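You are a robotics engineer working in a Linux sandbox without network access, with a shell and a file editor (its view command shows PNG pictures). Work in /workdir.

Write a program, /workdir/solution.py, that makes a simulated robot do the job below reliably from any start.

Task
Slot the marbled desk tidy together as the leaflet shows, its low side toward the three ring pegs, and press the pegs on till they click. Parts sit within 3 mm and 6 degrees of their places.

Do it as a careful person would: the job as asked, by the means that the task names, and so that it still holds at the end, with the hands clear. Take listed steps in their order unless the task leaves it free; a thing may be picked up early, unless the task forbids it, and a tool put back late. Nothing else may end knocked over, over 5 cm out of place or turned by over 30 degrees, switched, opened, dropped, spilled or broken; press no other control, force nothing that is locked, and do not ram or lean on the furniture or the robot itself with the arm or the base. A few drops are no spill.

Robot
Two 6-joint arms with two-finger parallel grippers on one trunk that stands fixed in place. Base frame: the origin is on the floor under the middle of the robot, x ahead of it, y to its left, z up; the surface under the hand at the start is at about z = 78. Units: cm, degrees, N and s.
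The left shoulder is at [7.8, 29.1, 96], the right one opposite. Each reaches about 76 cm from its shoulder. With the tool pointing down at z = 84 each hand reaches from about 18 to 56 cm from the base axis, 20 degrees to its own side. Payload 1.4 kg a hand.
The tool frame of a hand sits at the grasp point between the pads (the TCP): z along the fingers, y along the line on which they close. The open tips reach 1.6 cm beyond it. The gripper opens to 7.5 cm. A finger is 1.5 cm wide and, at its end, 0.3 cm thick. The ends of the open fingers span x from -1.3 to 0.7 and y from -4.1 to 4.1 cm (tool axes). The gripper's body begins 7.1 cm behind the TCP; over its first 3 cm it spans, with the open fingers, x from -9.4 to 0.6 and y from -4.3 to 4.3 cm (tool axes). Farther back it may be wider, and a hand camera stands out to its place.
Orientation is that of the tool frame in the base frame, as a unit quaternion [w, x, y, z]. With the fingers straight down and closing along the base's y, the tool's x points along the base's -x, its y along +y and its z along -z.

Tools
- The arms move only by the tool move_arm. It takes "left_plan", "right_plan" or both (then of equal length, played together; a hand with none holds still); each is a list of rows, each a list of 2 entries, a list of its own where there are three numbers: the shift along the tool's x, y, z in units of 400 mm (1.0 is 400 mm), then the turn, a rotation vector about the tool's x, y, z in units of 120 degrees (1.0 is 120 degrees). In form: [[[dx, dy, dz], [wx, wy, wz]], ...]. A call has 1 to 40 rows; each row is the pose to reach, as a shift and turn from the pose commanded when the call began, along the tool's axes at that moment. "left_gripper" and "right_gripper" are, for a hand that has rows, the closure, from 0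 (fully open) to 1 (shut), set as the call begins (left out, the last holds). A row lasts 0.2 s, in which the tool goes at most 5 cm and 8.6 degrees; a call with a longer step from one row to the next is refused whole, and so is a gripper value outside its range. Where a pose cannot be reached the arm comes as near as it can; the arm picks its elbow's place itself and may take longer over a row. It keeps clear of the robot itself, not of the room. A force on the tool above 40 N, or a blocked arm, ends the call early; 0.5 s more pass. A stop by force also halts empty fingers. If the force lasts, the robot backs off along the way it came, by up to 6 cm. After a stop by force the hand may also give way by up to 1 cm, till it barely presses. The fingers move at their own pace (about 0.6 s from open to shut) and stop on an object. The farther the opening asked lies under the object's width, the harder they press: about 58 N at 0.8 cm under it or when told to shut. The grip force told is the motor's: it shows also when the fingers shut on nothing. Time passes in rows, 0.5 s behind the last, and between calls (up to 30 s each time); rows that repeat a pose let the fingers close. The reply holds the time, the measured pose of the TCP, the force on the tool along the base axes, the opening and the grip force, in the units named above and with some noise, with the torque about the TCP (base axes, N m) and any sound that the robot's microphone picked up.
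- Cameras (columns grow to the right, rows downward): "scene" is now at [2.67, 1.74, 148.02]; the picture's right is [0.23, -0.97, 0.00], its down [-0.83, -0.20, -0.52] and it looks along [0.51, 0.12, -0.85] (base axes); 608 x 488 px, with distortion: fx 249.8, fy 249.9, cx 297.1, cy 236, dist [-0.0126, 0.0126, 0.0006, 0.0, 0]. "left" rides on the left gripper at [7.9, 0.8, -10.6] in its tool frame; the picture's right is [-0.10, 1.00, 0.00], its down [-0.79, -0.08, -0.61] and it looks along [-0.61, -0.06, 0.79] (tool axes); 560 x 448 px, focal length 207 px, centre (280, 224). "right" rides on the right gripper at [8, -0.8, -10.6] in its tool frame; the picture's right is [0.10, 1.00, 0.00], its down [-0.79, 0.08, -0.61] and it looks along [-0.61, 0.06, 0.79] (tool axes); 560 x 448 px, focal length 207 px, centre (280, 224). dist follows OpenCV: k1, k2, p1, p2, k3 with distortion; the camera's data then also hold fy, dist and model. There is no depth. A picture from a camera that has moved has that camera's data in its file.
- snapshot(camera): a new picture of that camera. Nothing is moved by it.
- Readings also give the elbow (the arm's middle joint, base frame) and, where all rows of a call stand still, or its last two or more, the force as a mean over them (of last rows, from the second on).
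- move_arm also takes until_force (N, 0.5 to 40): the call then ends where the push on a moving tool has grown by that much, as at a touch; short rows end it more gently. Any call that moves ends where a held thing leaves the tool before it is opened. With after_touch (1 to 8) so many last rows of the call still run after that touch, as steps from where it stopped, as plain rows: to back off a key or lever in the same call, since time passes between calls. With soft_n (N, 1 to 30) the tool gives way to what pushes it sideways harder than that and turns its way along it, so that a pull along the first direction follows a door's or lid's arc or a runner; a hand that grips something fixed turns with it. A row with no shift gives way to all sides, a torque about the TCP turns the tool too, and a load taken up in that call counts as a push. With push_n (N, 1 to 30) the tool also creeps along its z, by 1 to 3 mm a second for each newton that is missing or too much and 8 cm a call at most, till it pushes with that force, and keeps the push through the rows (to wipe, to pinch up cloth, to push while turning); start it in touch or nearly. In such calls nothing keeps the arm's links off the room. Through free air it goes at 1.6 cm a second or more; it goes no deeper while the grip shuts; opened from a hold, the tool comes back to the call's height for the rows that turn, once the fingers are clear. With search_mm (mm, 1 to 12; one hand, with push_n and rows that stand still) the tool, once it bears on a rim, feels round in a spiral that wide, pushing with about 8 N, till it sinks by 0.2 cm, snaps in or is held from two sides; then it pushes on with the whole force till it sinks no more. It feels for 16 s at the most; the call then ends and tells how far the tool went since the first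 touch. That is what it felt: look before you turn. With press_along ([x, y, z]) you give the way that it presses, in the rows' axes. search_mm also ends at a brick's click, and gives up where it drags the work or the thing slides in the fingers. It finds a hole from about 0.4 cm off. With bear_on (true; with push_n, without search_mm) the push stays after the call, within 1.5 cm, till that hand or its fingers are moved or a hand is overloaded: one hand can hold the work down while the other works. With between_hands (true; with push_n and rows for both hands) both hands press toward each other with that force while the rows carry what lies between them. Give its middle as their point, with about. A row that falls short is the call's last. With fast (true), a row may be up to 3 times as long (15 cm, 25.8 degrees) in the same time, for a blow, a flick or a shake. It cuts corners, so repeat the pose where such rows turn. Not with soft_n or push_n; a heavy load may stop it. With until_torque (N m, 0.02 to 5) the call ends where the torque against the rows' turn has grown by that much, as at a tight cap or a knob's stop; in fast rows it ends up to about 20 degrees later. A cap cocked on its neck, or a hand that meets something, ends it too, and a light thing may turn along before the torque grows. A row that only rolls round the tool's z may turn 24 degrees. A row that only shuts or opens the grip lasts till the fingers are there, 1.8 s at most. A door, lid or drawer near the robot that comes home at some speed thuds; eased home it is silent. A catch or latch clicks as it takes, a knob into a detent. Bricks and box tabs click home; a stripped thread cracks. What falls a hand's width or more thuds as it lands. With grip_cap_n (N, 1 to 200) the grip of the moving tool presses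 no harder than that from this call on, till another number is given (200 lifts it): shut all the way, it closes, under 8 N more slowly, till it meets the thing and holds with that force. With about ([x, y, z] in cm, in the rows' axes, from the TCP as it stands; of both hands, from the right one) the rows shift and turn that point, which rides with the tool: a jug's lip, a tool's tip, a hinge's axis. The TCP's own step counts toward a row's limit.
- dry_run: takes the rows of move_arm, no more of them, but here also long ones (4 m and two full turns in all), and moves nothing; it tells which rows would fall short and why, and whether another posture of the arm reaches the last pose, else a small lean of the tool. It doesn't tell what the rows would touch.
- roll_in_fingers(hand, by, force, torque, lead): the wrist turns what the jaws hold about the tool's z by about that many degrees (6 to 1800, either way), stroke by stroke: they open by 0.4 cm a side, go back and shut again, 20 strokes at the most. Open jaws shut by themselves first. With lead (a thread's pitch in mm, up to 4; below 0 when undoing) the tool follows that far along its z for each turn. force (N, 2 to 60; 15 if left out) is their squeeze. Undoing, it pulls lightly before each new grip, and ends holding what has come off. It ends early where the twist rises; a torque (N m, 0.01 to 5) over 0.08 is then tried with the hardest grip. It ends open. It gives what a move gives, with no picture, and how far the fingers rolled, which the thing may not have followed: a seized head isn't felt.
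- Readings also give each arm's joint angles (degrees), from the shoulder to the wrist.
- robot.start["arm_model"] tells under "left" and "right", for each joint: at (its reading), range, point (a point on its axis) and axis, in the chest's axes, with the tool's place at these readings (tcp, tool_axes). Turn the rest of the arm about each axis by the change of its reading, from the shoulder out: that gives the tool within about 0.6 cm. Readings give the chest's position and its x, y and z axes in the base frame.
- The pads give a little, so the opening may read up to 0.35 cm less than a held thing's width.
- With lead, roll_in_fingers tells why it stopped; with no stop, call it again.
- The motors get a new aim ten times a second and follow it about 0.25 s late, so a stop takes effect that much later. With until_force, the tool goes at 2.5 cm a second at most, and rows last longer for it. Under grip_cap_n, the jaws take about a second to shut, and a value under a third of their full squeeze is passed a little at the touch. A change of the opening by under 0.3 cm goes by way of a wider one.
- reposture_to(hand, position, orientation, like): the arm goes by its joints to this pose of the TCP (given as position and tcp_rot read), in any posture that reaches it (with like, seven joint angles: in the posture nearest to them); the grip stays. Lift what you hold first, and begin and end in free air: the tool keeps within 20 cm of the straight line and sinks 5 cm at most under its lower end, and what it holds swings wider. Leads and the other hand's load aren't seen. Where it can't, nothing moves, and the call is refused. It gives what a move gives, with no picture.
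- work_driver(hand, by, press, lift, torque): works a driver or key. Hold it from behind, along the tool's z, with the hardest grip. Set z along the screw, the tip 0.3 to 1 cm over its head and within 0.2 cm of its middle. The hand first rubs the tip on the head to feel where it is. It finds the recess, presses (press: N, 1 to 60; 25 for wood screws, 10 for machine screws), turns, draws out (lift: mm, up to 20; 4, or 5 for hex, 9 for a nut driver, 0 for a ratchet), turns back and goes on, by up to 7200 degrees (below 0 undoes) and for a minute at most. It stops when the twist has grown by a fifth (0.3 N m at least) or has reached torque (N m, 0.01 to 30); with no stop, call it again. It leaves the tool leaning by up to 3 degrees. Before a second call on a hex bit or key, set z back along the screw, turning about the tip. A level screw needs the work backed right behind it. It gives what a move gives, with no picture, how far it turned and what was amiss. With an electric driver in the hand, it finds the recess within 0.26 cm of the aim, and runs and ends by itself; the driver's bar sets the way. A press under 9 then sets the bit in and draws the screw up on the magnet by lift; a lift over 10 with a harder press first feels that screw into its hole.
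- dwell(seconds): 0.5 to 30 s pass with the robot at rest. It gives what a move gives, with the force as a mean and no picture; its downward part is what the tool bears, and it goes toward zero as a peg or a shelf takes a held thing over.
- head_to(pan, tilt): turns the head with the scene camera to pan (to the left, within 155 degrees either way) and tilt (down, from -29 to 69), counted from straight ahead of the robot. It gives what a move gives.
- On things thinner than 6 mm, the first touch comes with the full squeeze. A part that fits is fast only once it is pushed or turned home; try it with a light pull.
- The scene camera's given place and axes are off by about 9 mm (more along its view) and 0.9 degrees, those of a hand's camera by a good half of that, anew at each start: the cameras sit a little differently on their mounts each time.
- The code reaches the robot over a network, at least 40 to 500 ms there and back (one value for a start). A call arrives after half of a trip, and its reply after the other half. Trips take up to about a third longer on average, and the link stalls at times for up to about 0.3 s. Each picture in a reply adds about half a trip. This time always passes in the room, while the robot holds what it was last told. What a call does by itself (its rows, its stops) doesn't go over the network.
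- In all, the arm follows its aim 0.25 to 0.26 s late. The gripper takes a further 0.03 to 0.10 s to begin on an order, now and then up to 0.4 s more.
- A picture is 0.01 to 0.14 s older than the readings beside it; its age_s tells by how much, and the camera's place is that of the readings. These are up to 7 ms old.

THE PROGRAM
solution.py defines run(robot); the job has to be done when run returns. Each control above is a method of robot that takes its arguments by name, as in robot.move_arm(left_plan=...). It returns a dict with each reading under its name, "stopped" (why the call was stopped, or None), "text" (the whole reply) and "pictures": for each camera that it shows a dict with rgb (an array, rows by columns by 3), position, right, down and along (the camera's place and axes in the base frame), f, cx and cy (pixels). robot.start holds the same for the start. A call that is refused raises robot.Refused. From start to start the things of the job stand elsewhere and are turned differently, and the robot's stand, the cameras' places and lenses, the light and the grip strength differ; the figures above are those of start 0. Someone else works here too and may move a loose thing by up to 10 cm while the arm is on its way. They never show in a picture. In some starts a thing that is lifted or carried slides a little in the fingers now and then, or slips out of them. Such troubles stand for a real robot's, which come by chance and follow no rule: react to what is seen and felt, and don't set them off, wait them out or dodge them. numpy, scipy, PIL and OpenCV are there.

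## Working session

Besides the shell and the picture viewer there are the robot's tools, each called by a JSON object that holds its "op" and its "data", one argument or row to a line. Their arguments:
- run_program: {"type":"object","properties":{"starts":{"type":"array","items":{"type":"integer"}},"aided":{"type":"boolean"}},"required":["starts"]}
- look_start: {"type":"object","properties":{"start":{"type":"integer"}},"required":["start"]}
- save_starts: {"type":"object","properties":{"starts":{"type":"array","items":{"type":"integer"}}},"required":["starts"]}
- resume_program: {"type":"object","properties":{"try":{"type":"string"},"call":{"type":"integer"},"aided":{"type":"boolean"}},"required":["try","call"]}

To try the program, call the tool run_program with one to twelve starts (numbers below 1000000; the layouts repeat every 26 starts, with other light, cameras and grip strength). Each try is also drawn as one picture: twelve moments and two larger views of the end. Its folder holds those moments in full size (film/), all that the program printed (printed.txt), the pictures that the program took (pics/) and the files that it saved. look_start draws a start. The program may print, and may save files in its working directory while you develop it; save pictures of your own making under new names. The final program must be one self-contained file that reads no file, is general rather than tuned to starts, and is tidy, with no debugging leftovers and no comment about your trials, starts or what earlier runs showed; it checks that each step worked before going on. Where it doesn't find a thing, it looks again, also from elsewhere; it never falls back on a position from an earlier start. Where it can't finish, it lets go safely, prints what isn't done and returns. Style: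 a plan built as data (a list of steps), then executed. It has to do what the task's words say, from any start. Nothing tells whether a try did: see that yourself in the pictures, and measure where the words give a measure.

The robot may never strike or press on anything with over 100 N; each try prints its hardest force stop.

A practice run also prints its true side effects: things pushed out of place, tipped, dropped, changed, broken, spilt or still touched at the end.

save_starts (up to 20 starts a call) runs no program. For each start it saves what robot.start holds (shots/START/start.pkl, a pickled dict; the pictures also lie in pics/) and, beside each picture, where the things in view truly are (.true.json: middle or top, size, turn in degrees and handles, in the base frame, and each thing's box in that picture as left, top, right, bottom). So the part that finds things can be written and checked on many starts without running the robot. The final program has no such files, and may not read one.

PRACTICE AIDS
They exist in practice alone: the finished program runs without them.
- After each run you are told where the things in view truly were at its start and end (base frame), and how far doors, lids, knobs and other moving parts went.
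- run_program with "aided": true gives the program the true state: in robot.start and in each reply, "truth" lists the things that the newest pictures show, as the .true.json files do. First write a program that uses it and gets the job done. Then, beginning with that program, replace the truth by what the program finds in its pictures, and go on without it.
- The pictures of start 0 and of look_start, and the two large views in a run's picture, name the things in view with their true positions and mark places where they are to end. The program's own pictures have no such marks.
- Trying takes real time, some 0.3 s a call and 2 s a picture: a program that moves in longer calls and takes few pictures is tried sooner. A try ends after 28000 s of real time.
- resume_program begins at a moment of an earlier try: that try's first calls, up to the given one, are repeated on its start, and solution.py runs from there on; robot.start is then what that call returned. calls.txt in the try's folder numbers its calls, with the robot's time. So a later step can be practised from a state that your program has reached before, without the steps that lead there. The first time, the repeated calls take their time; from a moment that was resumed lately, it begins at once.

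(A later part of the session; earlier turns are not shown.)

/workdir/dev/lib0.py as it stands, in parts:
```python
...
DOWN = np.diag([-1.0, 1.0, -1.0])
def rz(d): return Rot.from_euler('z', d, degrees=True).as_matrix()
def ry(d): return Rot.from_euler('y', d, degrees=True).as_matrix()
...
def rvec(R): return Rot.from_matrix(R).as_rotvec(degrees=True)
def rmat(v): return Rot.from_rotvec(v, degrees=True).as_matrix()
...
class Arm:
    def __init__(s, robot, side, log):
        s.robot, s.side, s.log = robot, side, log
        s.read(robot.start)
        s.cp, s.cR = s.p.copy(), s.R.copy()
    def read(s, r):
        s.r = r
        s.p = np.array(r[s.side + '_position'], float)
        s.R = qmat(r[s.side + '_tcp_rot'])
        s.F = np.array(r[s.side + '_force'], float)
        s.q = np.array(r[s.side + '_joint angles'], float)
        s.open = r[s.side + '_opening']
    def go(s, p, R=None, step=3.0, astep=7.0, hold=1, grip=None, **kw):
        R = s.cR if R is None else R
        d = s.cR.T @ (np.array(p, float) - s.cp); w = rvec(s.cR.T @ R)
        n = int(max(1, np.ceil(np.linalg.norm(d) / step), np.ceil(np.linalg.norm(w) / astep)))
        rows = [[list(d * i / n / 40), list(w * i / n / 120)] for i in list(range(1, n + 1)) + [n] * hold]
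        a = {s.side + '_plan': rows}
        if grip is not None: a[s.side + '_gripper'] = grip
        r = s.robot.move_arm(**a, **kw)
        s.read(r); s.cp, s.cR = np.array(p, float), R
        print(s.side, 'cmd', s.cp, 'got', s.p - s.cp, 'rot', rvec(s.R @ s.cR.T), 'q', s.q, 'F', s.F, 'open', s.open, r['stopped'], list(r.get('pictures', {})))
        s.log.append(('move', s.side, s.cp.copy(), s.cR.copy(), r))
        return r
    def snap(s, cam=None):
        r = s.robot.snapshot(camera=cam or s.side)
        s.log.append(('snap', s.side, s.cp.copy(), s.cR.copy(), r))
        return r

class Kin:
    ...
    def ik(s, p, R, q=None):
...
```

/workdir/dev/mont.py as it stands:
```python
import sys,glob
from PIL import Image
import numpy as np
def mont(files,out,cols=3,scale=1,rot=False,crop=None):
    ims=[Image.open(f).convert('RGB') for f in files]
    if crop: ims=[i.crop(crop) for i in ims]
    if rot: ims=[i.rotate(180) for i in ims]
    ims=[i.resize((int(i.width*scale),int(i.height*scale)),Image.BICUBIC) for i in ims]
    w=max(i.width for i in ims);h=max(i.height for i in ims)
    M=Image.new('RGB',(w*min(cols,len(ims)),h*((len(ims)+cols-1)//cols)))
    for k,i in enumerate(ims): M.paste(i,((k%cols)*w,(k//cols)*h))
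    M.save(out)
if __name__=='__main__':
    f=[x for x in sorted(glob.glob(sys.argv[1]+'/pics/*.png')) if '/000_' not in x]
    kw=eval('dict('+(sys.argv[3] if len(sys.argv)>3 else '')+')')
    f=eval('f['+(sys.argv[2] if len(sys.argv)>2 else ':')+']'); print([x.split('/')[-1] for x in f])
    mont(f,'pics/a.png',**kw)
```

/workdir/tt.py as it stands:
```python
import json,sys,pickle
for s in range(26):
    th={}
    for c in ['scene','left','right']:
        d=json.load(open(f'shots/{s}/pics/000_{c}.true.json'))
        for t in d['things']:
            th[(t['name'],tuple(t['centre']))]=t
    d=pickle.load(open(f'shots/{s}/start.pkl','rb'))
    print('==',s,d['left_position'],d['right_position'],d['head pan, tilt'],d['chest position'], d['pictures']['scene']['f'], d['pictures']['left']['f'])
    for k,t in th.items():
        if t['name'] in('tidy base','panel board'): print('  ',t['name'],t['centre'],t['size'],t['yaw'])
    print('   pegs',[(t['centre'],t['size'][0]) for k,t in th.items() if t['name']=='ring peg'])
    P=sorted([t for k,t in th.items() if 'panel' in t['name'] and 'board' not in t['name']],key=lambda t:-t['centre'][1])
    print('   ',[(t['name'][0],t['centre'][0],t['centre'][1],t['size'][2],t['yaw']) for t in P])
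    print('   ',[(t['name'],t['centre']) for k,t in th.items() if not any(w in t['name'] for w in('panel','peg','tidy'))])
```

View /workdir/pics/a.png

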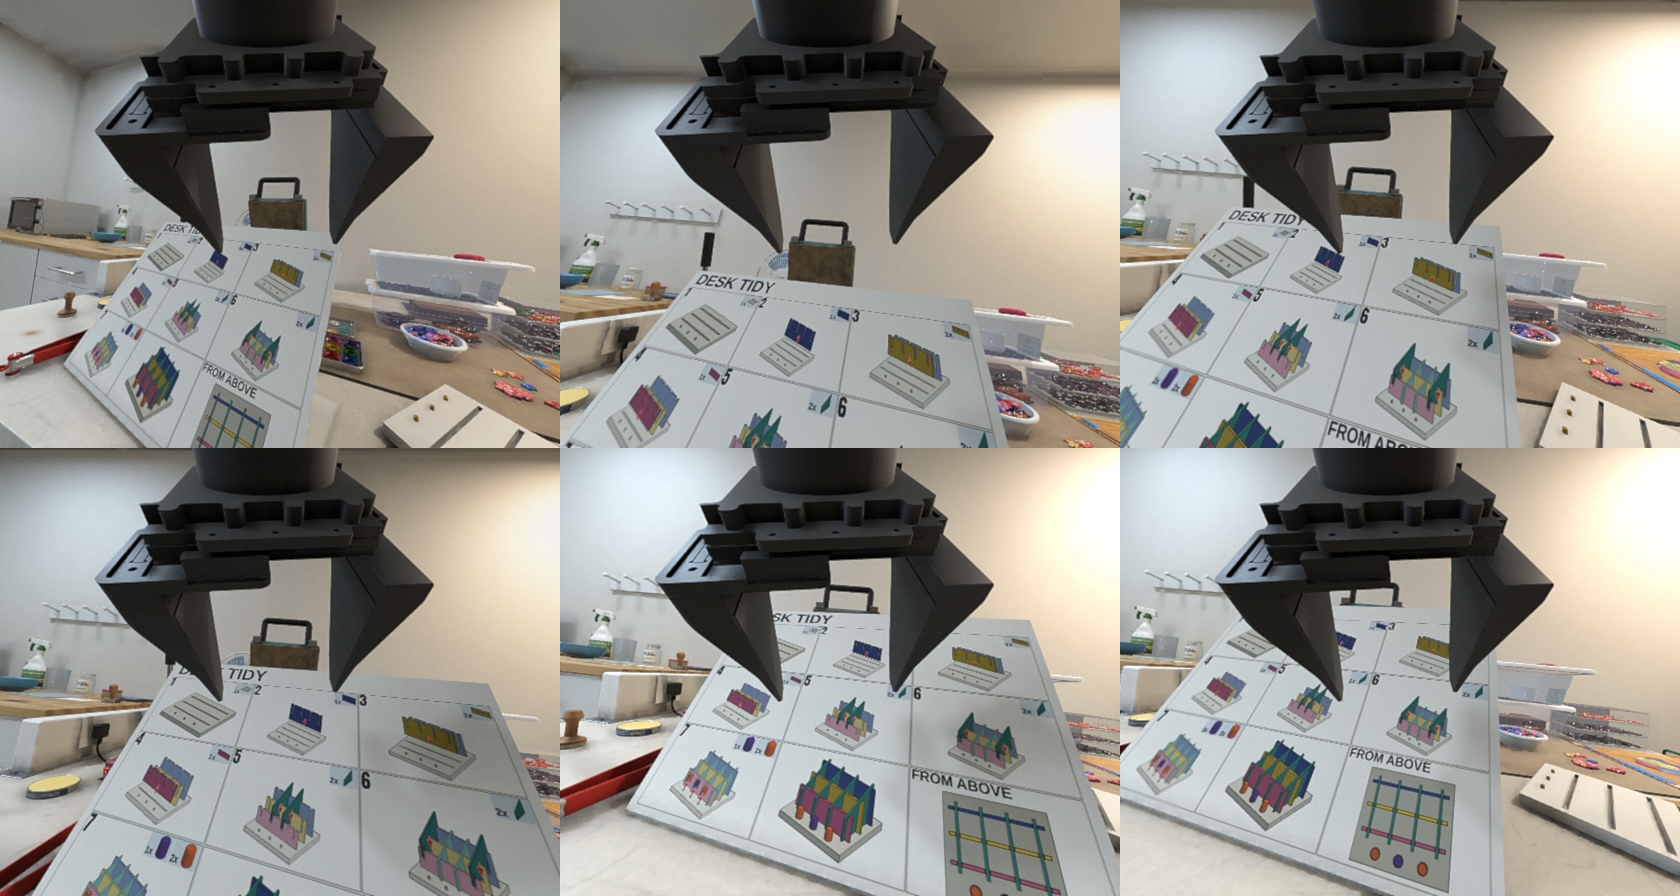

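```bash
cd /workdir; python3 -c "
from PIL import Image
a=Image.open('runs/005_start0/pics/010_left.png').rotate(180).crop((60,210,560,448)).resize((1500,714),Image.LANCZOS)
b=Image.open('runs/005_start0/pics/013_left.png').rotate(180).crop((60,210,560,448)).resize((1500,714),Image.LANCZOS)
M=Image.new('RGB',(1500,1428));M.paste(a,(0,0));M.paste(b,(0,714));M.save('pics/a.png')"
```

```text
(no output)
```

View /workdir/pics/a.png

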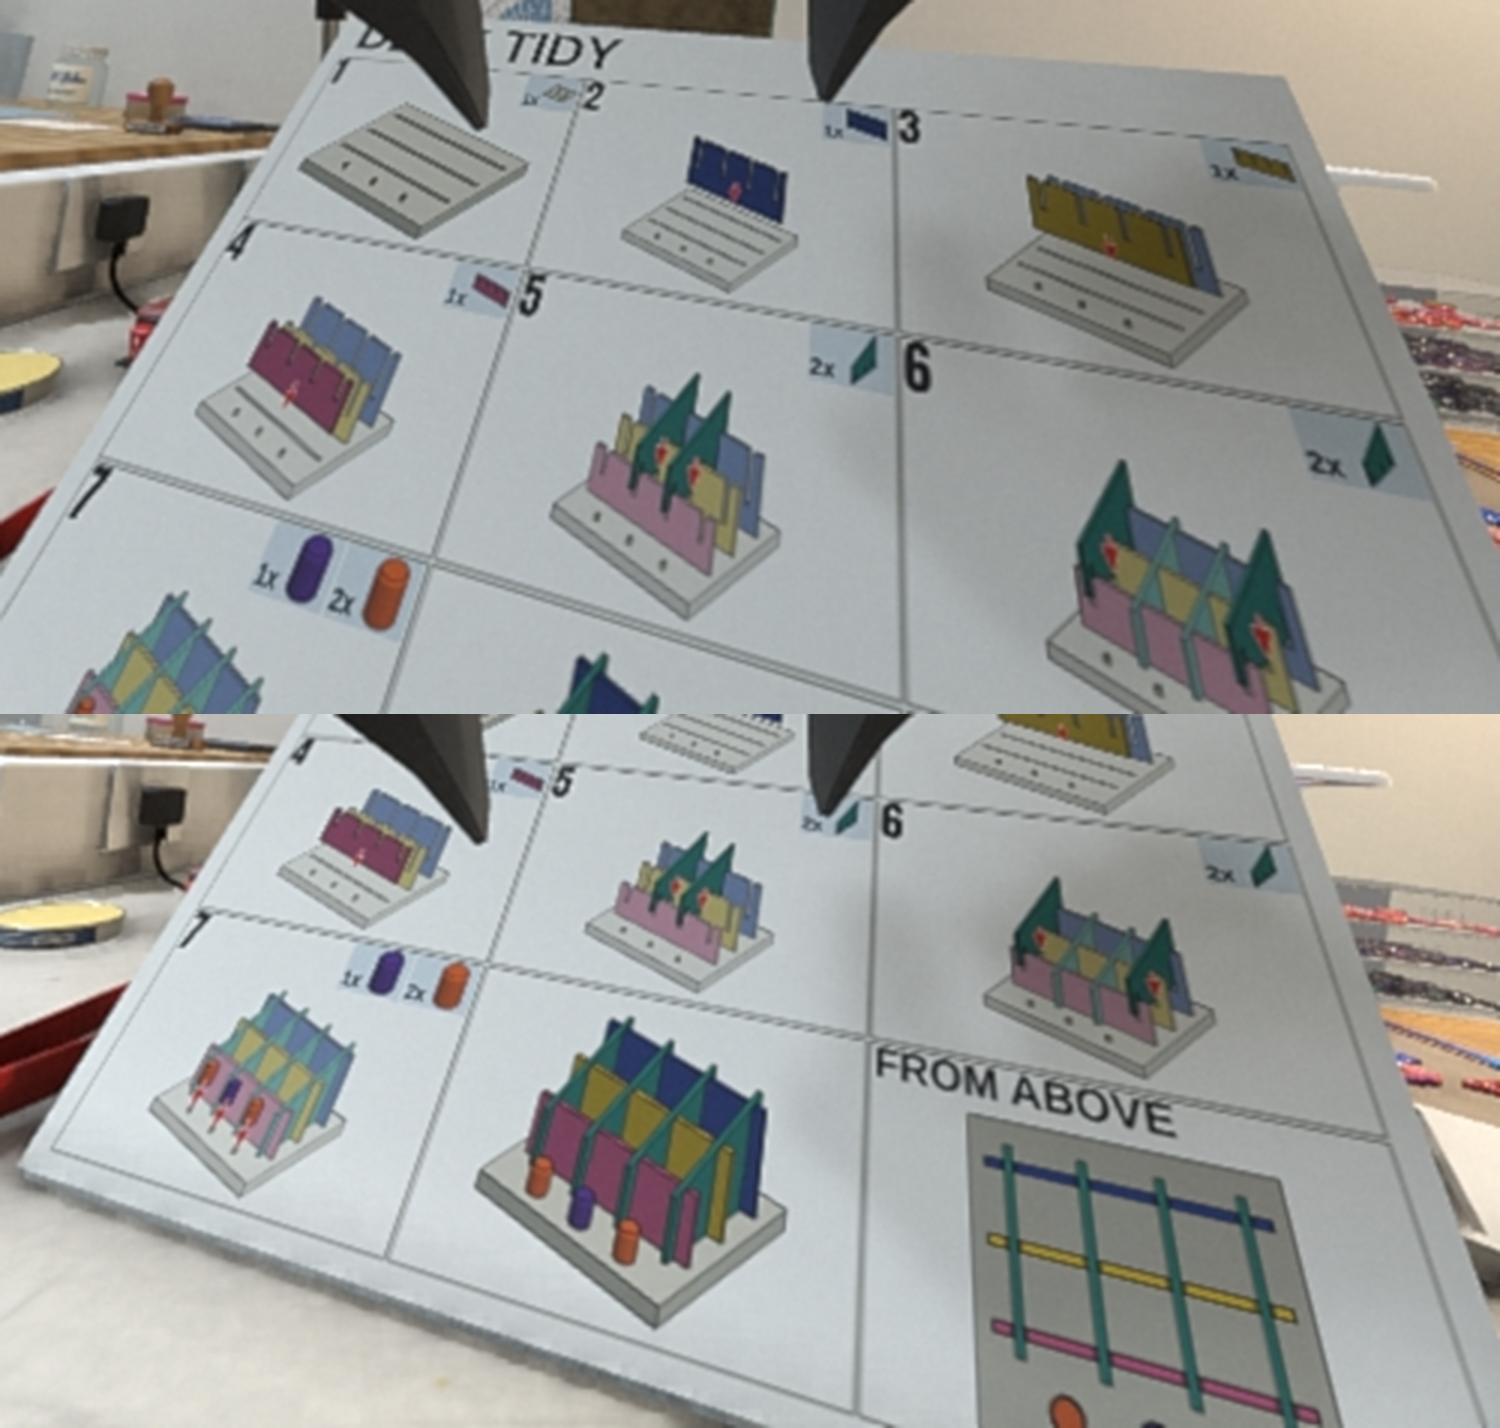

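```bash
cd /workdir
cat > dev/e1.py <<'E'
def run(robot):
    log=[]
    L=Arm(robot,'left',log); R=Arm(robot,'right',log)
    c=np.array([48.3,28.7,79.3])
    L.go([40,28,95])
    for yaw,tilt,off,z in [(0,0,-5,90),(0,0,0,84),(-41,0,0,86),(-41,0,5,84),(49,0,0,86),(49,0,6,84),(49,-15,6,84),(49,25,2,84),(-41,25,2,84),(-90,0,2,86),(90,0,2,86),(90,0,6,83)]:
        p=c+rz(yaw)@[off,0,0]; p[2]=z
        L.go(p, rz(yaw)@ry(-tilt)@DOWN); L.snap()
    L.go([40,28,95],DOWN)
    L.go([41,19,92],rz(-60)@ry(-20)@DOWN); L.snap()
    L.go([43,20,84],rz(-90)@ry(-30)@DOWN); L.snap()
    L.go([40,28,95],DOWN,grip=1.0,hold=3); L.snap()
    for g in (0.93,0.75,0.5):
        L.go([40,28,95],DOWN,grip=g,hold=3); L.snap()
    pickle.dump(log,open('log.pkl','wb'))
E
cat dev/lib0.py dev/e1.py > solution.py
```

```text
(no output)
```

{"op": "run_program", "data": {
  "starts": [0],
  "aided": true
}}

```text
start 0: the program ran to its end; ended at 51 s after 38 calls; force stops 1, the hardest at 40 N; side effects: dt base is still touched; picture: runs/006_start0/film.png
truly, at the start (base frame, cm): tidy base middle [48.3, 28.7, 79.2], turned 139.0 degrees; long panel middle [43.5, -0.9, 81.7], turned 0.0 degrees; long panel middle [43.5, -9.7, 82.5], turned 0.0 degrees; long panel middle [43.5, 7.9, 83.2], turned 0.0 degrees; cross panel middle [43.5, 12.3, 83.1], turned 0.0 degrees; cross panel middle [43.5, 3.5, 83.1], turned 0.0 degrees; cross panel middle [43.5, -5.3, 83.1], turned 180.0 degrees; cross panel middle [43.5, -14.1, 83.1], turned 0.0 degrees; ring peg middle [54.5, -8.5, 79.1], turned 50.0 degrees; ring peg middle [31.8, -10.1, 79.1], turned -11.0 degrees; ring peg middle [30.0, -15.4, 79.1], turned 154.0 degrees; panel board middle [43.5, -3.5, 79.4],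 turned -90.0 degrees; dial middle [57.5, -56.0, 82.8], turned to 0.0 degrees (shut 0.0, open 355.0); kitchen timer middle [57.5, -56.0, 79.7], turned -90.0 degrees; heart charm middle [65.1, 11.1, 78.5], turned -90.0 degrees; rose charm middle [66.5, 16.5, 78.5], turned -90.0 degrees
truly, at the end (base frame, cm): tidy base middle [56.0, 29.9, 79.2], turned 129.0 degrees; long panel middle [43.5, -0.9, 81.7], turned 0.0 degrees; long panel middle [43.5, -9.7, 82.5], turned 0.0 degrees; long panel middle [43.5, 7.9, 83.2], turned 0.0 degrees; cross panel middle [43.5, 12.3, 83.1], turned 0.0 degrees; cross panel middle [43.5, 3.5, 83.1], turned 0.0 degrees; cross panel middle [43.5, -5.3, 83.1], turned 180.0 degrees; cross panel middle [43.5, -14.1, 83.1], turned 0.0 degrees; ring peg middle [54.5, -8.5, 79.1], turned 50.0 degrees; ring peg middle [31.8, -10.1, 79.1], turned -11.0 degrees; ring peg middle [30.0, -15.4, 79.1], turned 154.0 degrees; rose charm middle [66.5, 16.5, 78.5], turned -90.0 degrees; heart charm middle [65.1, 11.1, 78.5], turned -90.0 degrees; star charm middle [70.1, 12.2, 78.4], turned -90.0 degrees; flower charm middle [73.3, 14.8, 78.3], turned -90.0 degrees; flower charm middle [73.8, 12.0, 78.3], turned -90.0 degrees
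truly, parts that move: dial turns from 0 (shut) to 355 (open) degrees: 0 at the start, 0 to 0 on the way, 0 at the end
eft cmd [48.3 28.7 86. ] got [-0.1  -0.05 -0.18] rot [ 0.01  0.26 -0.23] q [-2.5 44.6  0.  70.5 65.2 90.  46.3] F [5.2 0.  0.5] open 7.5 None []
left cmd [52.24 33.23 84.  ] got [-0.09 -0.01 -0.12] rot [ 0.05 -0.1   0.03] q [-7.6 57.6  0.  51.1 71.1 90.  41.5] F [-7.3 -1.  -0.3] open 7.5 None []
left cmd [52.24 33.23 84.  ] got [6.25 1.02 0.3 ] rot [  7.34 -20.59   0.85] q [-9.5 69.2  0.  28.  72.8 84.3 39.4] F [-20.   -3.1   9.5] open 7.5 None []
left cmd [49.61 30.21 84.  ] got [ 7.94  1.55 -0.22] rot [  7.95 -23.94   1.31] q [  3.8  35.3   0.  102.    2.  118.6  46.4] F [ 7.  -0.8 -2.7] open 7.5 None []
left cmd [49.81 27.39 84.  ] got [8.58 1.65 0.35] rot [  7.9  -25.82   1.67] q [  1.8  33.9   0.  103.5  -2.2  82.7 -39.9] F [-3.4  0.2  1.8] open 7.5 None []
left cmd [48.3 26.7 86. ] got [ 7.71  1.31 -0.83] rot [  7.69 -25.02   1.55] q [ 11.2  37.9   0.   90.4  28.3 102.4 -79.8] F [-0.1 -0.9  0.9] open 7.5 None []
left cmd [48.3 30.7 86. ] got [ 7.4   1.29 -0.5 ] rot [  8.18 -24.86   1.39] q [-5.3 33.4  0.  94.7 26.4 95.9 84.7] F [ 3.   0.2 -0.7] open 7.5 None []
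left cmd [48.3 34.7 83. ] got [8.36 1.37 0.73] rot [  7.19 -25.01   1.31] q [-10.9  38.1   0.   91.4  24.6  92.6  79.9] F [-2.4 -0.6  5.6] open 7.5 None []
left cmd [40. 28. 95.] got [ 4.6   0.13 -5.33] rot [  7.98 -24.85   1.39] q [  6.8  15.6   0.  107.1  33.5 100.8   5.9] F [ 3.3 -0.6  0.1] open 7.5 None []
left cmd [41. 19. 92.] got [ 6.27  0.7  -5.64] rot [  8.11 -25.08   1.46] q [ 19.   16.9   0.  119.9   7.2  91.9 -44.8] F [-1.9  0.5  1.2] open 7.5 None []
left cmd [43. 20. 84.] got [ 7.89  0.87 -3.06] rot [  4.28 -20.47   3.29] q [  8.8  31.7   0.  108.6  14.5  68.2 -78.6] F [-8.4  2.9 34.1] open 7.5 None []
left cmd [40. 28. 95.] got [ 12.5   -7.24 -13.04] rot [  0.13 -40.03 -89.8 ] q [  8.9  31.1   0.  108.9  10.1  69.1 -78.5] F [3.1 0.8 3.9] open 5.54 stopped in row 2 (left hand): the force on the tool passed its limit at 40 N (the readings are from after the stop); the commanded pose is now the measured one []
left cmd [40. 28. 95.] got [ 12.88  -7.39 -12.6 ] rot [  0.13 -41.06 -90.46] q [  8.8  31.    0.  108.5  10.1  68.4 -79.2] F [-2.7  0.  10.8] open 0.75 None []
left cmd [40. 28. 95.] got [ 12.46  -7.46 -12.78] rot [ -0.39 -40.37 -90.24] q [  9.   30.8   0.  108.9  10.4  68.5 -78.8] F [-2.3  1.4 10.5] open 1.87 None []
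left cmd [40. 28. 95.] got [ 11.77  -7.47 -13.11] rot [ -2.08 -38.99 -90.2 ] q [  9.   30.9   0.  108.7  12.5  68.  -79. ] F [-4.5  0.4 12.2] open 3.77 None []
```

```bash
cd /workdir; python3 dev/mont.py $(ls -d runs/* | tail -1) : 'cols=4,scale=0.85'
```

```text
['003_left.png', '006_left.png', '008_left.png', '010_left.png', '013_left.png', '015_left.png', '017_left.png', '020_left.png', '022_left.png', '025_left.png', '028_left.png', '030_left.png', '034_left.png', '036_left.png', '039_left.png', '041_left.png', '044_left.png', '046_left.png']
```

View /workdir/pics/a.png

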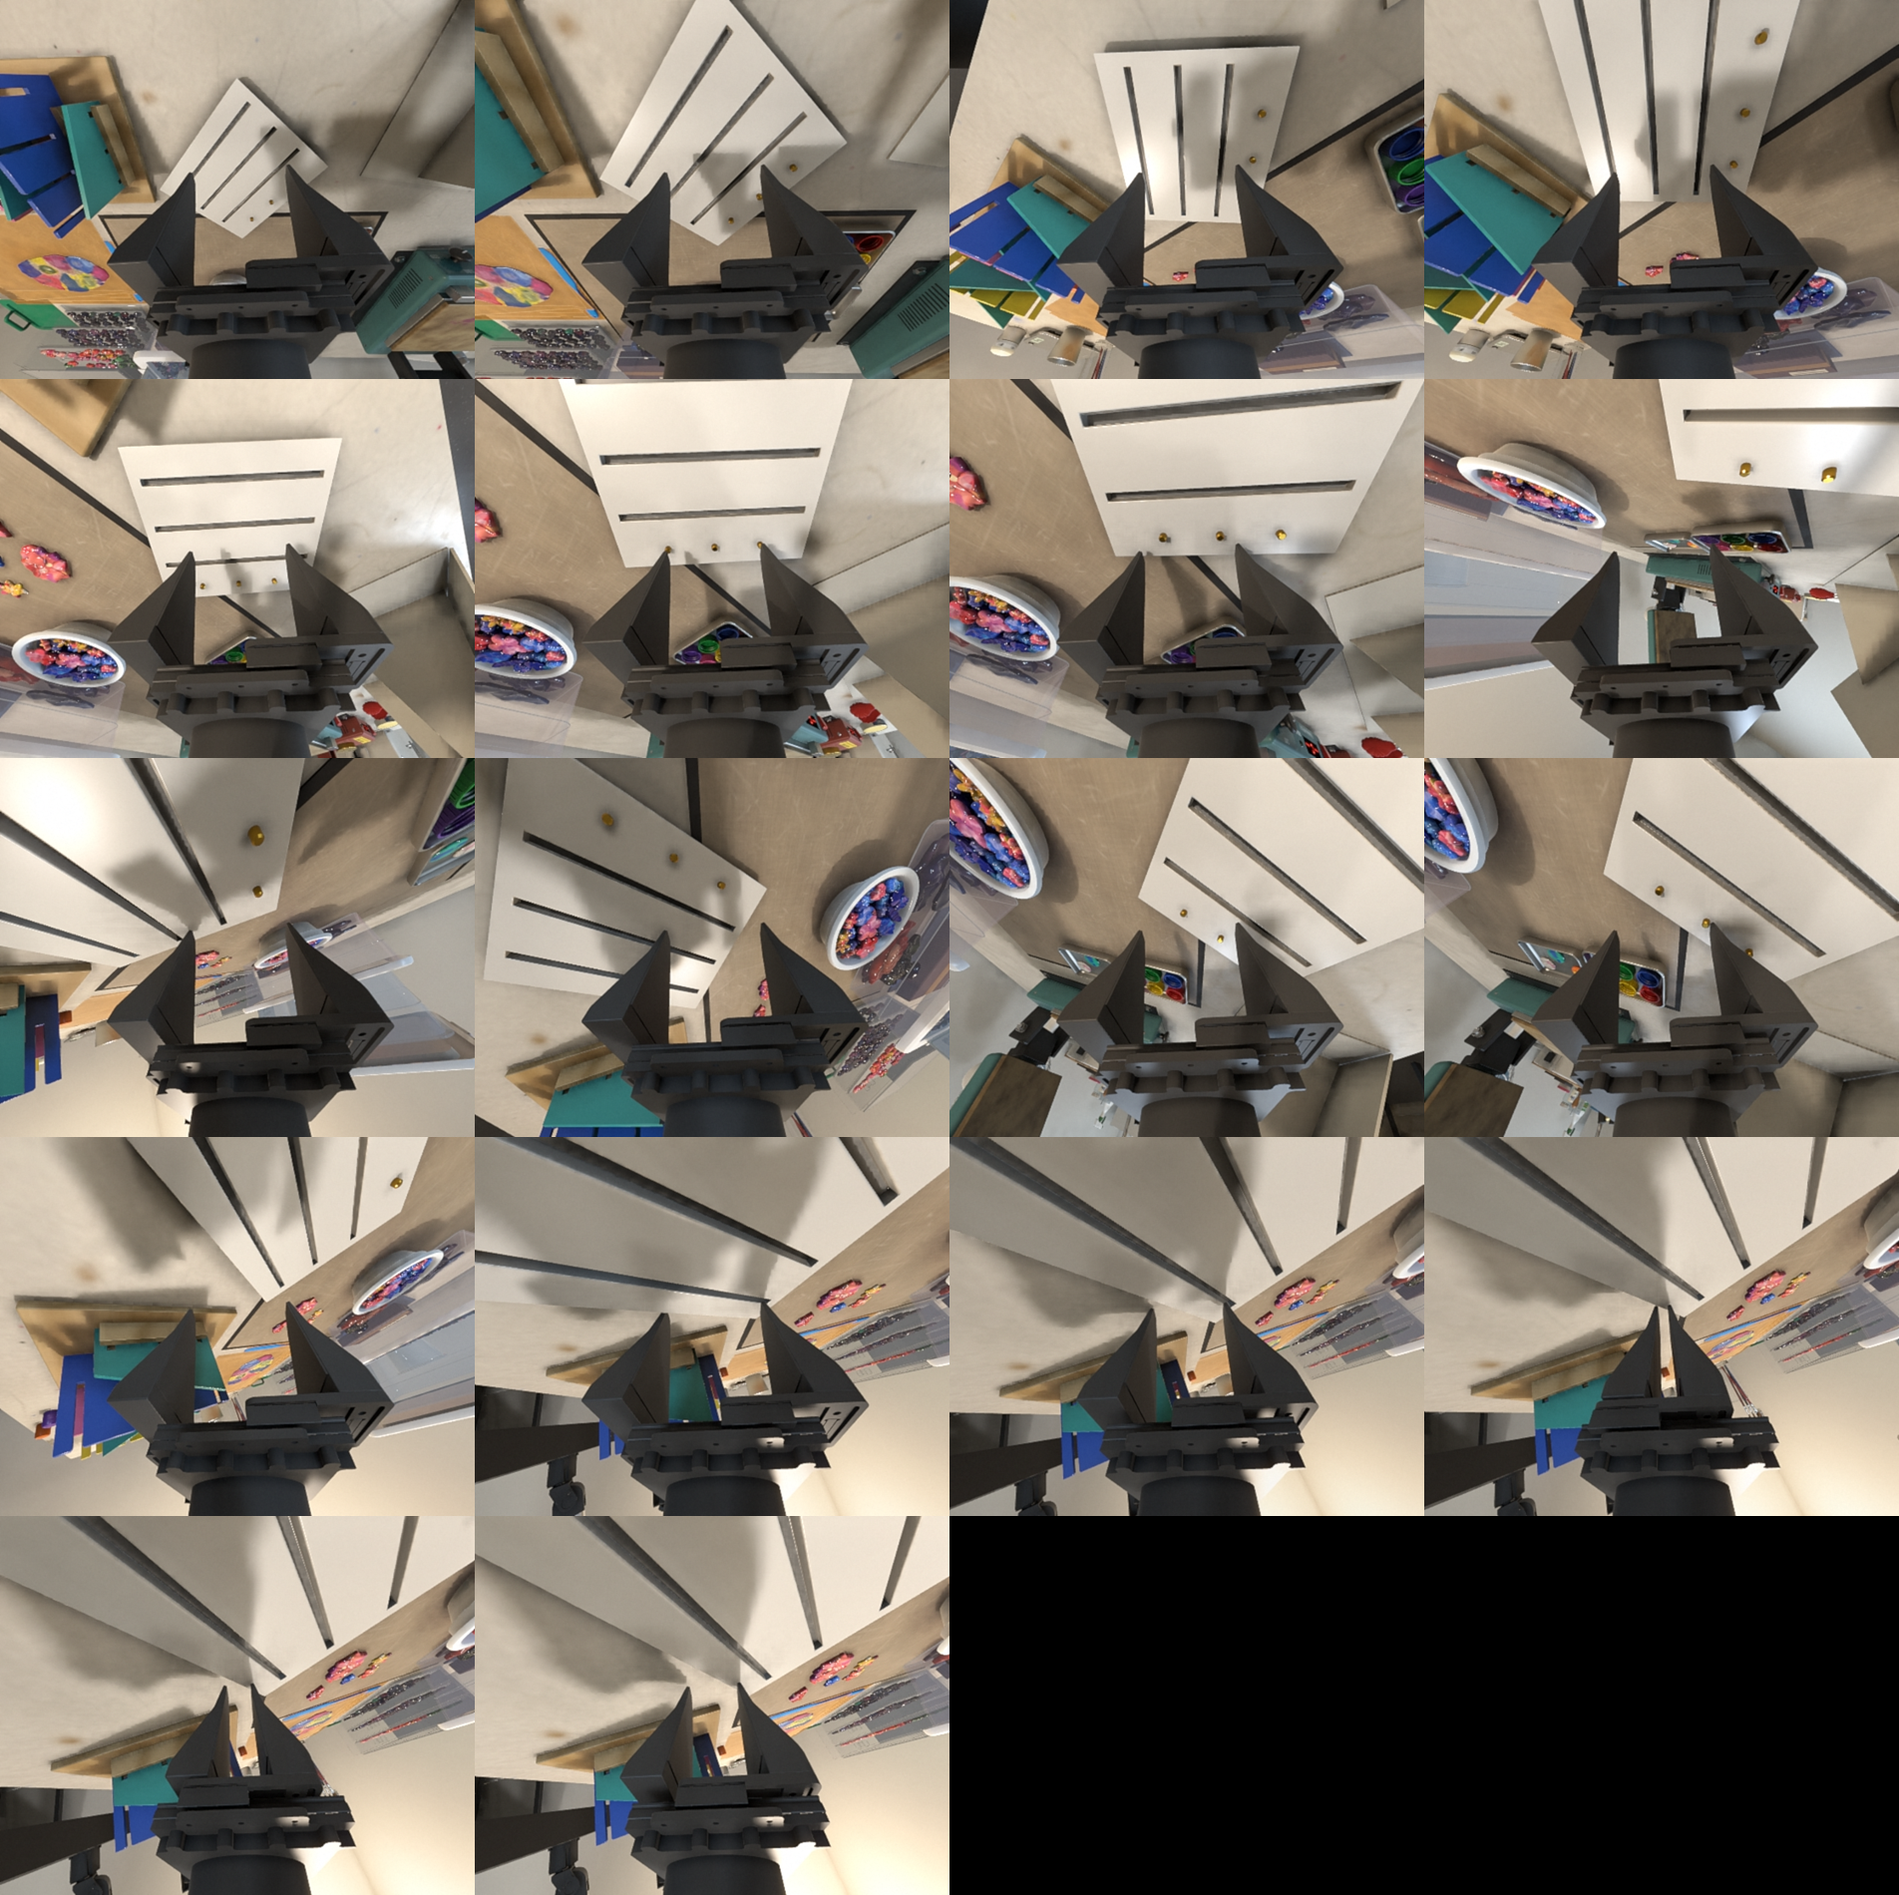

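```bash
cd /workdir; cat > dev/t2.py <<'E'
exec(open('dev/lib0.py').read())
log=pickle.load(open('runs/006_start0/log.pkl','rb'))
pics=[l[4]['pictures']['left'] for l in log if l[0]=='snap']
s=1/0.85
C={2:[(1098-952,54),(1302-952,47),(1256-952,224),(1125-952,220)],4:[(120,449-380),(343,440-380),(312,594-380),(164,598-380)]}
Km=np.array([[206.9,0,279.5],[0,206.9,223.5],[0,0,1]])
obj={2:[(9,8),(9,-8),(-9,-8),(-9,8)],4:[(-9,8),(9,8),(9,-8),(-9,-8)]}
out=[]
for k in (2,4):
    g=cv2.cvtColor(pics[k]['rgb'],cv2.COLOR_RGB2GRAY).astype(np.float32)
    P=np.array(C[k],np.float32)*s
    # refine by edge lines
    for it in range(3):
        lines=[]
        for i in range(4):
            a,b=P[i],P[(i+1)%4]; d=(b-a)/np.linalg.norm(b-a); n=np.array([-d[1],d[0]])
            pts=[]
            for t in np.linspace(.05,.95,40):
                c=a+(b-a)*t; u=np.arange(-3,3.01,.25)
                xy=(c+u[:,None]*n).astype(np.float32)
                pr=cv2.remap(g,xy[None,:,0],xy[None,:,1],cv2.INTER_CUBIC)[0]
                gr=np.gradient(pr); j=np.argmax(gr)
                if pr[-1]>120: pts.append(c+u[j]*n)
            l=cv2.fitLine(np.array(pts,np.float32),cv2.DIST_L1,0,.001,.001).ravel()
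            lines.append(np.cross([l[2],l[3],1],[l[2]+l[0],l[3]+l[1],1]))
        P=np.array([(lambda x:x[:2]/x[2])(np.cross(lines[i-1],lines[i])) for i in range(4)],np.float32)
    O=np.array(obj[k],np.float32)
    ok,rv,tv=cv2.solvePnP(np.c_[O,np.zeros(4)],P,Km,None,flags=cv2.SOLVEPNP_ITERATIVE)
    pr=cv2.projectPoints(np.c_[O,np.zeros(4)],rv,tv,Km,None)[0][:,0]; print('res',(pr-P).ravel())
    Rc=cv2.Rodrigues(rv)[0].T; pc=-Rc@tv.ravel()
    Rw=rz(139)@Rc; pw=rz(139)@pc+[48.3,28.7,79.5]
    Rr=np.array([pics[k][a] for a in('right','down','along')]).T
    print(pw-pics[k]['position'], rvec(Rw@Rr.T))
    H=cv2.getPerspectiveTransform(P,(O*[40,-40]+[400,360]).astype(np.float32))
    out.append(cv2.warpPerspective(pics[k]['rgb'],H,(800,720),flags=cv2.INTER_CUBIC))
im=np.hstack(out).copy()
for o in (0,800):
  for i in range(-9,10):
    cv2.line(im,(o+400+40*i,0),(o+400+40*i,12),(255,0,0)); cv2.line(im,(o,360+40*i),(o+12,360+40*i),(255,0,0))
cv2.imwrite('pics/a.png',im[:,:,::-1])
for o in out:
    g=o.astype(float).mean(2)
    col=g[:,250:300].mean(1); 
    for y in range(60,660):
        pass
    m=col<(np.median(col)+col[100:600].min())/2; e=np.where(np.diff(m.astype(int)))[0]+.5; print('y edges',(360-e)/40)
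    for yc in (5.8,1.0):
        row=g[int(360-yc*40)-4:int(360-yc*40)+4].mean(0); m=row<140; e=np.where(np.diff(m.astype(int)))[0]+.5; print('x edges',(e-400)/40)
E
python3 dev/t2.py
```

```text
res [-1.04 -3.57 -2.01  0.82 -1.72  3.27  7.11  0.94]
[ 1.33 -0.63  0.55] [1.34 8.3  5.09]
res [-0.05 -0.14 -0.07 -0.04 -0.22  0.23  0.4   0.07]
[ 1.96 -0.29  0.3 ] [-0.69  6.12  3.83]
y edges [ 5.91  5.01  0.94  0.86 -2.96 -3.46 -4.94 -6.96 -8.01 -8.49]
x edges [-2.64  9.01  9.74]
x edges [-9.96 -3.21  7.91  9.01  9.79]
y edges [ 8.24  8.04  5.69  5.11  1.46  0.91 -2.74 -3.29 -8.04]
x edges []
x edges [-9.49 -8.04  8.04]
```

View /workdir/pics/a.png

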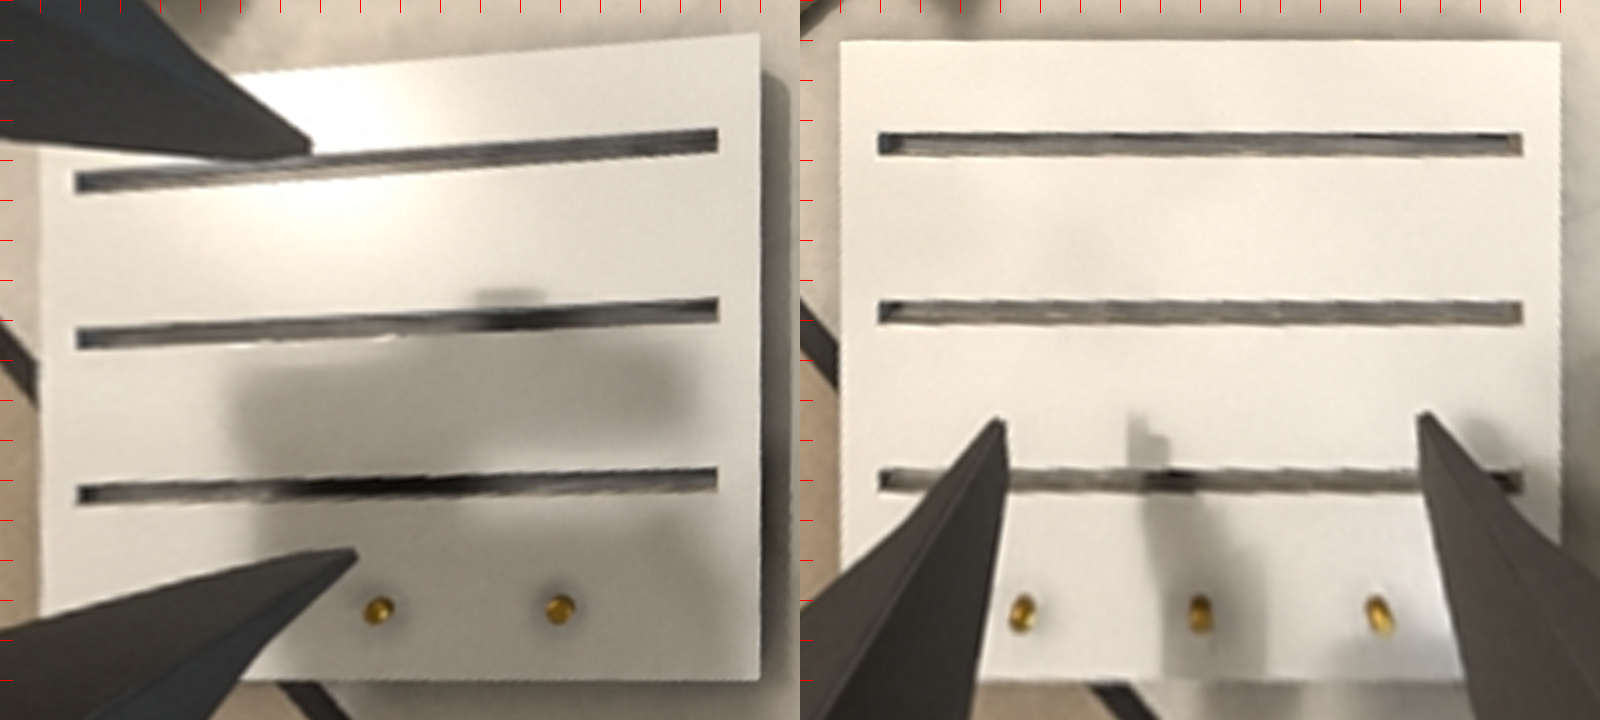

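```bash
cd /workdir
python3 - <<'E'
s=open('dev/lib0.py').read()
s=s.replace("""        s.cp, s.cR = s.p.copy(), s.R.copy()
""","""        s.cp, s.cR = s.p.copy(), s.R.copy()
        s.K = Kin(robot.start, side); s.quiet = False
""")
s=s.replace("""        a = {s.side + '_plan': rows}
""","""        q = s.q[s.K.k]
        for i in range(1, n + 1):
            q, m = s.K.ik(s.cp + s.cR @ d * i / n, s.cR @ rmat(w * i / n), q)
            if m < 1 or q[2] < 10: print('UNREACHABLE', s.side, p, i, n, q, m); return None
        a = {s.side + '_plan': rows}
""")
s=s.replace("""        print(s.side, 'cmd'""","""        if r['stopped'] or 'out of reach' in r['text']:
            print(r['stopped'], [l for l in r['text'].split('\\n') if 'reach' in l]); s.cp, s.cR = s.p.copy(), s.R.copy()
        if not s.quiet: print(s.side, 'cmd'""")
s=s.replace("r['stopped'], list(r.get('pictures', {})))","[(k, v) for k, v in r.items() if 'sound' in k or 'heard' in k])")
open('dev/lib0.py','w').write(s)
E
cat > dev/e1.py <<'E'
def run(robot):
    log=[]
    L=Arm(robot,'left',log); R=Arm(robot,'right',log)
    R.quiet=True
    R.go([30,-20,101], rz(60)@ry(-30)@DOWN)
    R.go([34,-8,101], rz(90)@ry(-60)@DOWN)
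    O=rz(-3.5)@ry(-5)@DOWN
    for y,top in ((12.3,85.8),(7.9,87.6)):
        L.go([42,y,93],O,grip=0.7); L.snap()
        L.go([43.5,y,top-0.6],O,step=1.5); L.snap()
        L.go([43.5,y,top-0.6],O,grip=1,hold=4); L.snap()
        L.go([43.5,y,top+3],O,step=1); L.snap()
        L.go([41,y,97.5],O)
        L.go([34,10,100],O); L.snap(); R.snap()
        R.go([34,4,99.5], rz(90)@ry(-70)@DOWN); R.snap()
        R.go([34,-8,101], rz(90)@ry(-60)@DOWN)
        L.go([34,10,100],rz(45)@O); R.snap()
        L.go([41,y,97.5],O)
        L.go([43.5,y,top+3],O)
        L.go([43.5,y,top-0.5],O,step=.5,until_force=12); L.snap()
        L.go(L.cp,O,grip=0.7,hold=3)
        L.go([42,y,93],O)
    pickle.dump(log,open('log.pkl','wb'))
E
cat dev/lib0.py dev/e1.py > solution.py
```

```text
(no output)
```

{"op": "run_program", "data": {
  "starts": [0],
  "aided": true
}}

```text
start 0: the program ran to its end; ended at 62 s after 48 calls; force stops 0; side effects: none; picture: runs/007_start0/film.png
truly, at the start (base frame, cm): tidy base middle [48.3, 28.7, 79.2], turned 139.0 degrees; long panel middle [43.5, -0.9, 81.7], turned 0.0 degrees; long panel middle [43.5, -9.7, 82.5], turned 0.0 degrees; long panel middle [43.5, 7.9, 83.2], turned 0.0 degrees; cross panel middle [43.5, 12.3, 83.1], turned 0.0 degrees; cross panel middle [43.5, 3.5, 83.1], turned 0.0 degrees; cross panel middle [43.5, -5.3, 83.1], turned 180.0 degrees; cross panel middle [43.5, -14.1, 83.1], turned 0.0 degrees; ring peg middle [54.5, -8.5, 79.1], turned 50.0 degrees; ring peg middle [31.8, -10.1, 79.1], turned -11.0 degrees; ring peg middle [30.0, -15.4, 79.1], turned 154.0 degrees; panel board middle [43.5, -3.5, 79.4], turned -90.0 degrees; dial middle [57.5, -56.0, 82.8], turned to 0.0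 degrees (shut 0.0, open 355.0); kitchen timer middle [57.5, -56.0, 79.7], turned -90.0 degrees; heart charm middle [65.1, 11.1, 78.5], turned -90.0 degrees; rose charm middle [66.5, 16.5, 78.5], turned -90.0 degrees
truly, at the end (base frame, cm): tidy base middle [48.3, 28.7, 79.2], turned 139.0 degrees; long panel middle [43.5, -0.1, 81.7], turned 0.0 degrees; long panel middle [43.5, -8.9, 82.5], turned 0.0 degrees; long panel middle [43.1, 8.4, 83.3], turned 18.0 degrees; cross panel middle [43.5, 14.4, 85.1], turned 4.0 degrees; cross panel middle [43.6, 4.2, 83.1], turned 0.0 degrees; cross panel middle [43.5, -4.5, 83.1], turned 180.0 degrees; cross panel middle [43.5, -13.3, 83.1], turned 0.0 degrees; ring peg middle [54.5, -8.5, 79.1], turned 50.0 degrees; ring peg middle [31.8, -10.1, 79.1], turned -11.0 degrees; ring peg middle [30.0, -15.4, 79.1], turned 154.0 degrees; panel board middle [43.5, -2.7, 79.4], turned -90.0 degrees; heart charm middle [65.1, 11.1, 78.5], turned -90.0 degrees; rose charm middle [66.5, 16.5, 78.5], turned -90.0 degrees; star charm middle [70.1, 12.2, 78.4], turned -90.0 degrees; flower charm middle [73.3, 14.8, 78.3], turned -90.0 degrees
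truly, parts that move: dial turns from 0 (shut) to 355 (open) degrees: 0 at the start, 0 to 0 on the way, 0 at the end
.7 -0.3 -0.3] open 0.44 []
stopped in row 6 (left hand): the force on the tool changed by as much as was asked; the commanded pose now lies on the row's line, as far along as the tool got []
left cmd [43.5  12.32 87.36] got [0. 0. 0.] rot [0. 0. 0.] q [23.8 39.4  0.  75.1 60.7 91.7 20.3] F [-5.1  2.4  1.7] open 0.44 []
left cmd [43.5  12.32 87.36] got [ 0.   -0.01 -0.09] rot [-0.08 -0.16  0.06] q [23.8 39.4  0.  75.3 60.4 91.7 20.3] F [-0.9  0.6  1.4] open 2.24 []
left cmd [42.  12.3 93. ] got [-0.08  0.15 -0.27] rot [ 0.05  0.18 -0.05] q [24.5 34.5  0.  70.9 70.1 91.7 20.9] F [ 0.6 -0.1 -1.3] open 2.24 []
left cmd [42.   7.9 93. ] got [-0.1   0.04 -0.05] rot [-0.3  -0.03 -0.07] q [29.7 39.8  0.  61.7 73.7 92.  26. ] F [-3.8  2.2 -1.2] open 2.24 []
left cmd [43.5  7.9 87. ] got [ 0.   -0.12 -0.02] rot [-0.19 -0.04  0.05] q [28.9 44.8  0.  66.8 63.8 92.  25.5] F [-1.  -0.8  1.5] open 2.24 []
left cmd [43.5  7.9 87. ] got [ 0.03 -0.31 -0.01] rot [-1.    0.1   0.13] q [28.8 44.7  0.  66.9 63.4 91.3 25.5] F [0.3 0.3 2.2] open 0.42 []
left cmd [43.5  7.9 90.6] got [-0.03 -0.2  -0.16] rot [-0.41  0.31  0.04] q [28.9 44.3  0.  59.7 71.5 91.6 25.4] F [ 8.3 -4.   0.8] open 0.42 []
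left cmd [41.   7.9 97.5] got [ 0.94 -0.46 -0.3 ] rot [-1.27 -1.5   0.01] q [30.2 40.1  0.  51.4 82.2 91.8 26.6] F [ 8.1 -4.7  0.3] open 0.42 []
left cmd [ 34.  10. 100.] got [-0.05 -0.05 -0.18] rot [-0.06  0.53 -0.06] q [33.  21.3  0.  74.5 80.3 92.1 29.5] F [ 4.6 -2.9  1.1] open 0.42 []
left cmd [ 34.  10. 100.] got [ 0.05 -0.03 -0.23] rot [-0.09  0.43 -0.23] q [30.7 18.   0.  79.  81.8 94.5 71.9] F [ 4.8 -2.   1. ] open 0.42 []
left cmd [41.   7.9 97.5] got [ 1.05 -0.41 -0.19] rot [-1.06 -1.96  0.13] q [30.2 40.1  0.  51.1 82.2 92.3 26.7] F [ 5.5 -3.8  0.5] open 0.42 []
left cmd [43.5  7.9 90.6] got [ 0.08  0.02 -0.05] rot [0.15 0.07 0.07] q [28.8 44.3  0.  59.5 71.8 92.2 25.3] F [-1.   1.1 -0.1] open 0.42 []
stopped in row 6 (left hand): the force on the tool changed by as much as was asked; the commanded pose now lies on the row's line, as far along as the tool got []
left cmd [43.48  7.87 89.02] got [0. 0. 0.] rot [0. 0. 0.] q [28.9 44.2  0.  63.2 68.1 92.1 25.3] F [-3.2  2.6  0.2] open 0.42 []
left cmd [43.48  7.87 89.02] got [-0.01  0.   -0.05] rot [ 0.04  0.07 -0.05] q [28.9 44.2  0.  63.3 68.  92.1 25.3] F [ 0.9 -0.5  1.1] open 2.22 []
left cmd [42.   7.9 93. ] got [ 0.02  0.06 -0.21] rot [ 0.05  0.18 -0.05] q [29.7 40.5  0.  60.9 74.3 92.1 26. ] F [ 0.6  0.1 -1.3] open 2.22 []
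```

```bash
cd /workdir; python3 dev/mont.py $(ls -d runs/* | tail -1) '2:8' 'cols=3,scale=1'
```

```text
['010_left.png', '012_left.png', '016_left.png', '017_right.png', '019_right.png', '023_right.png']
```

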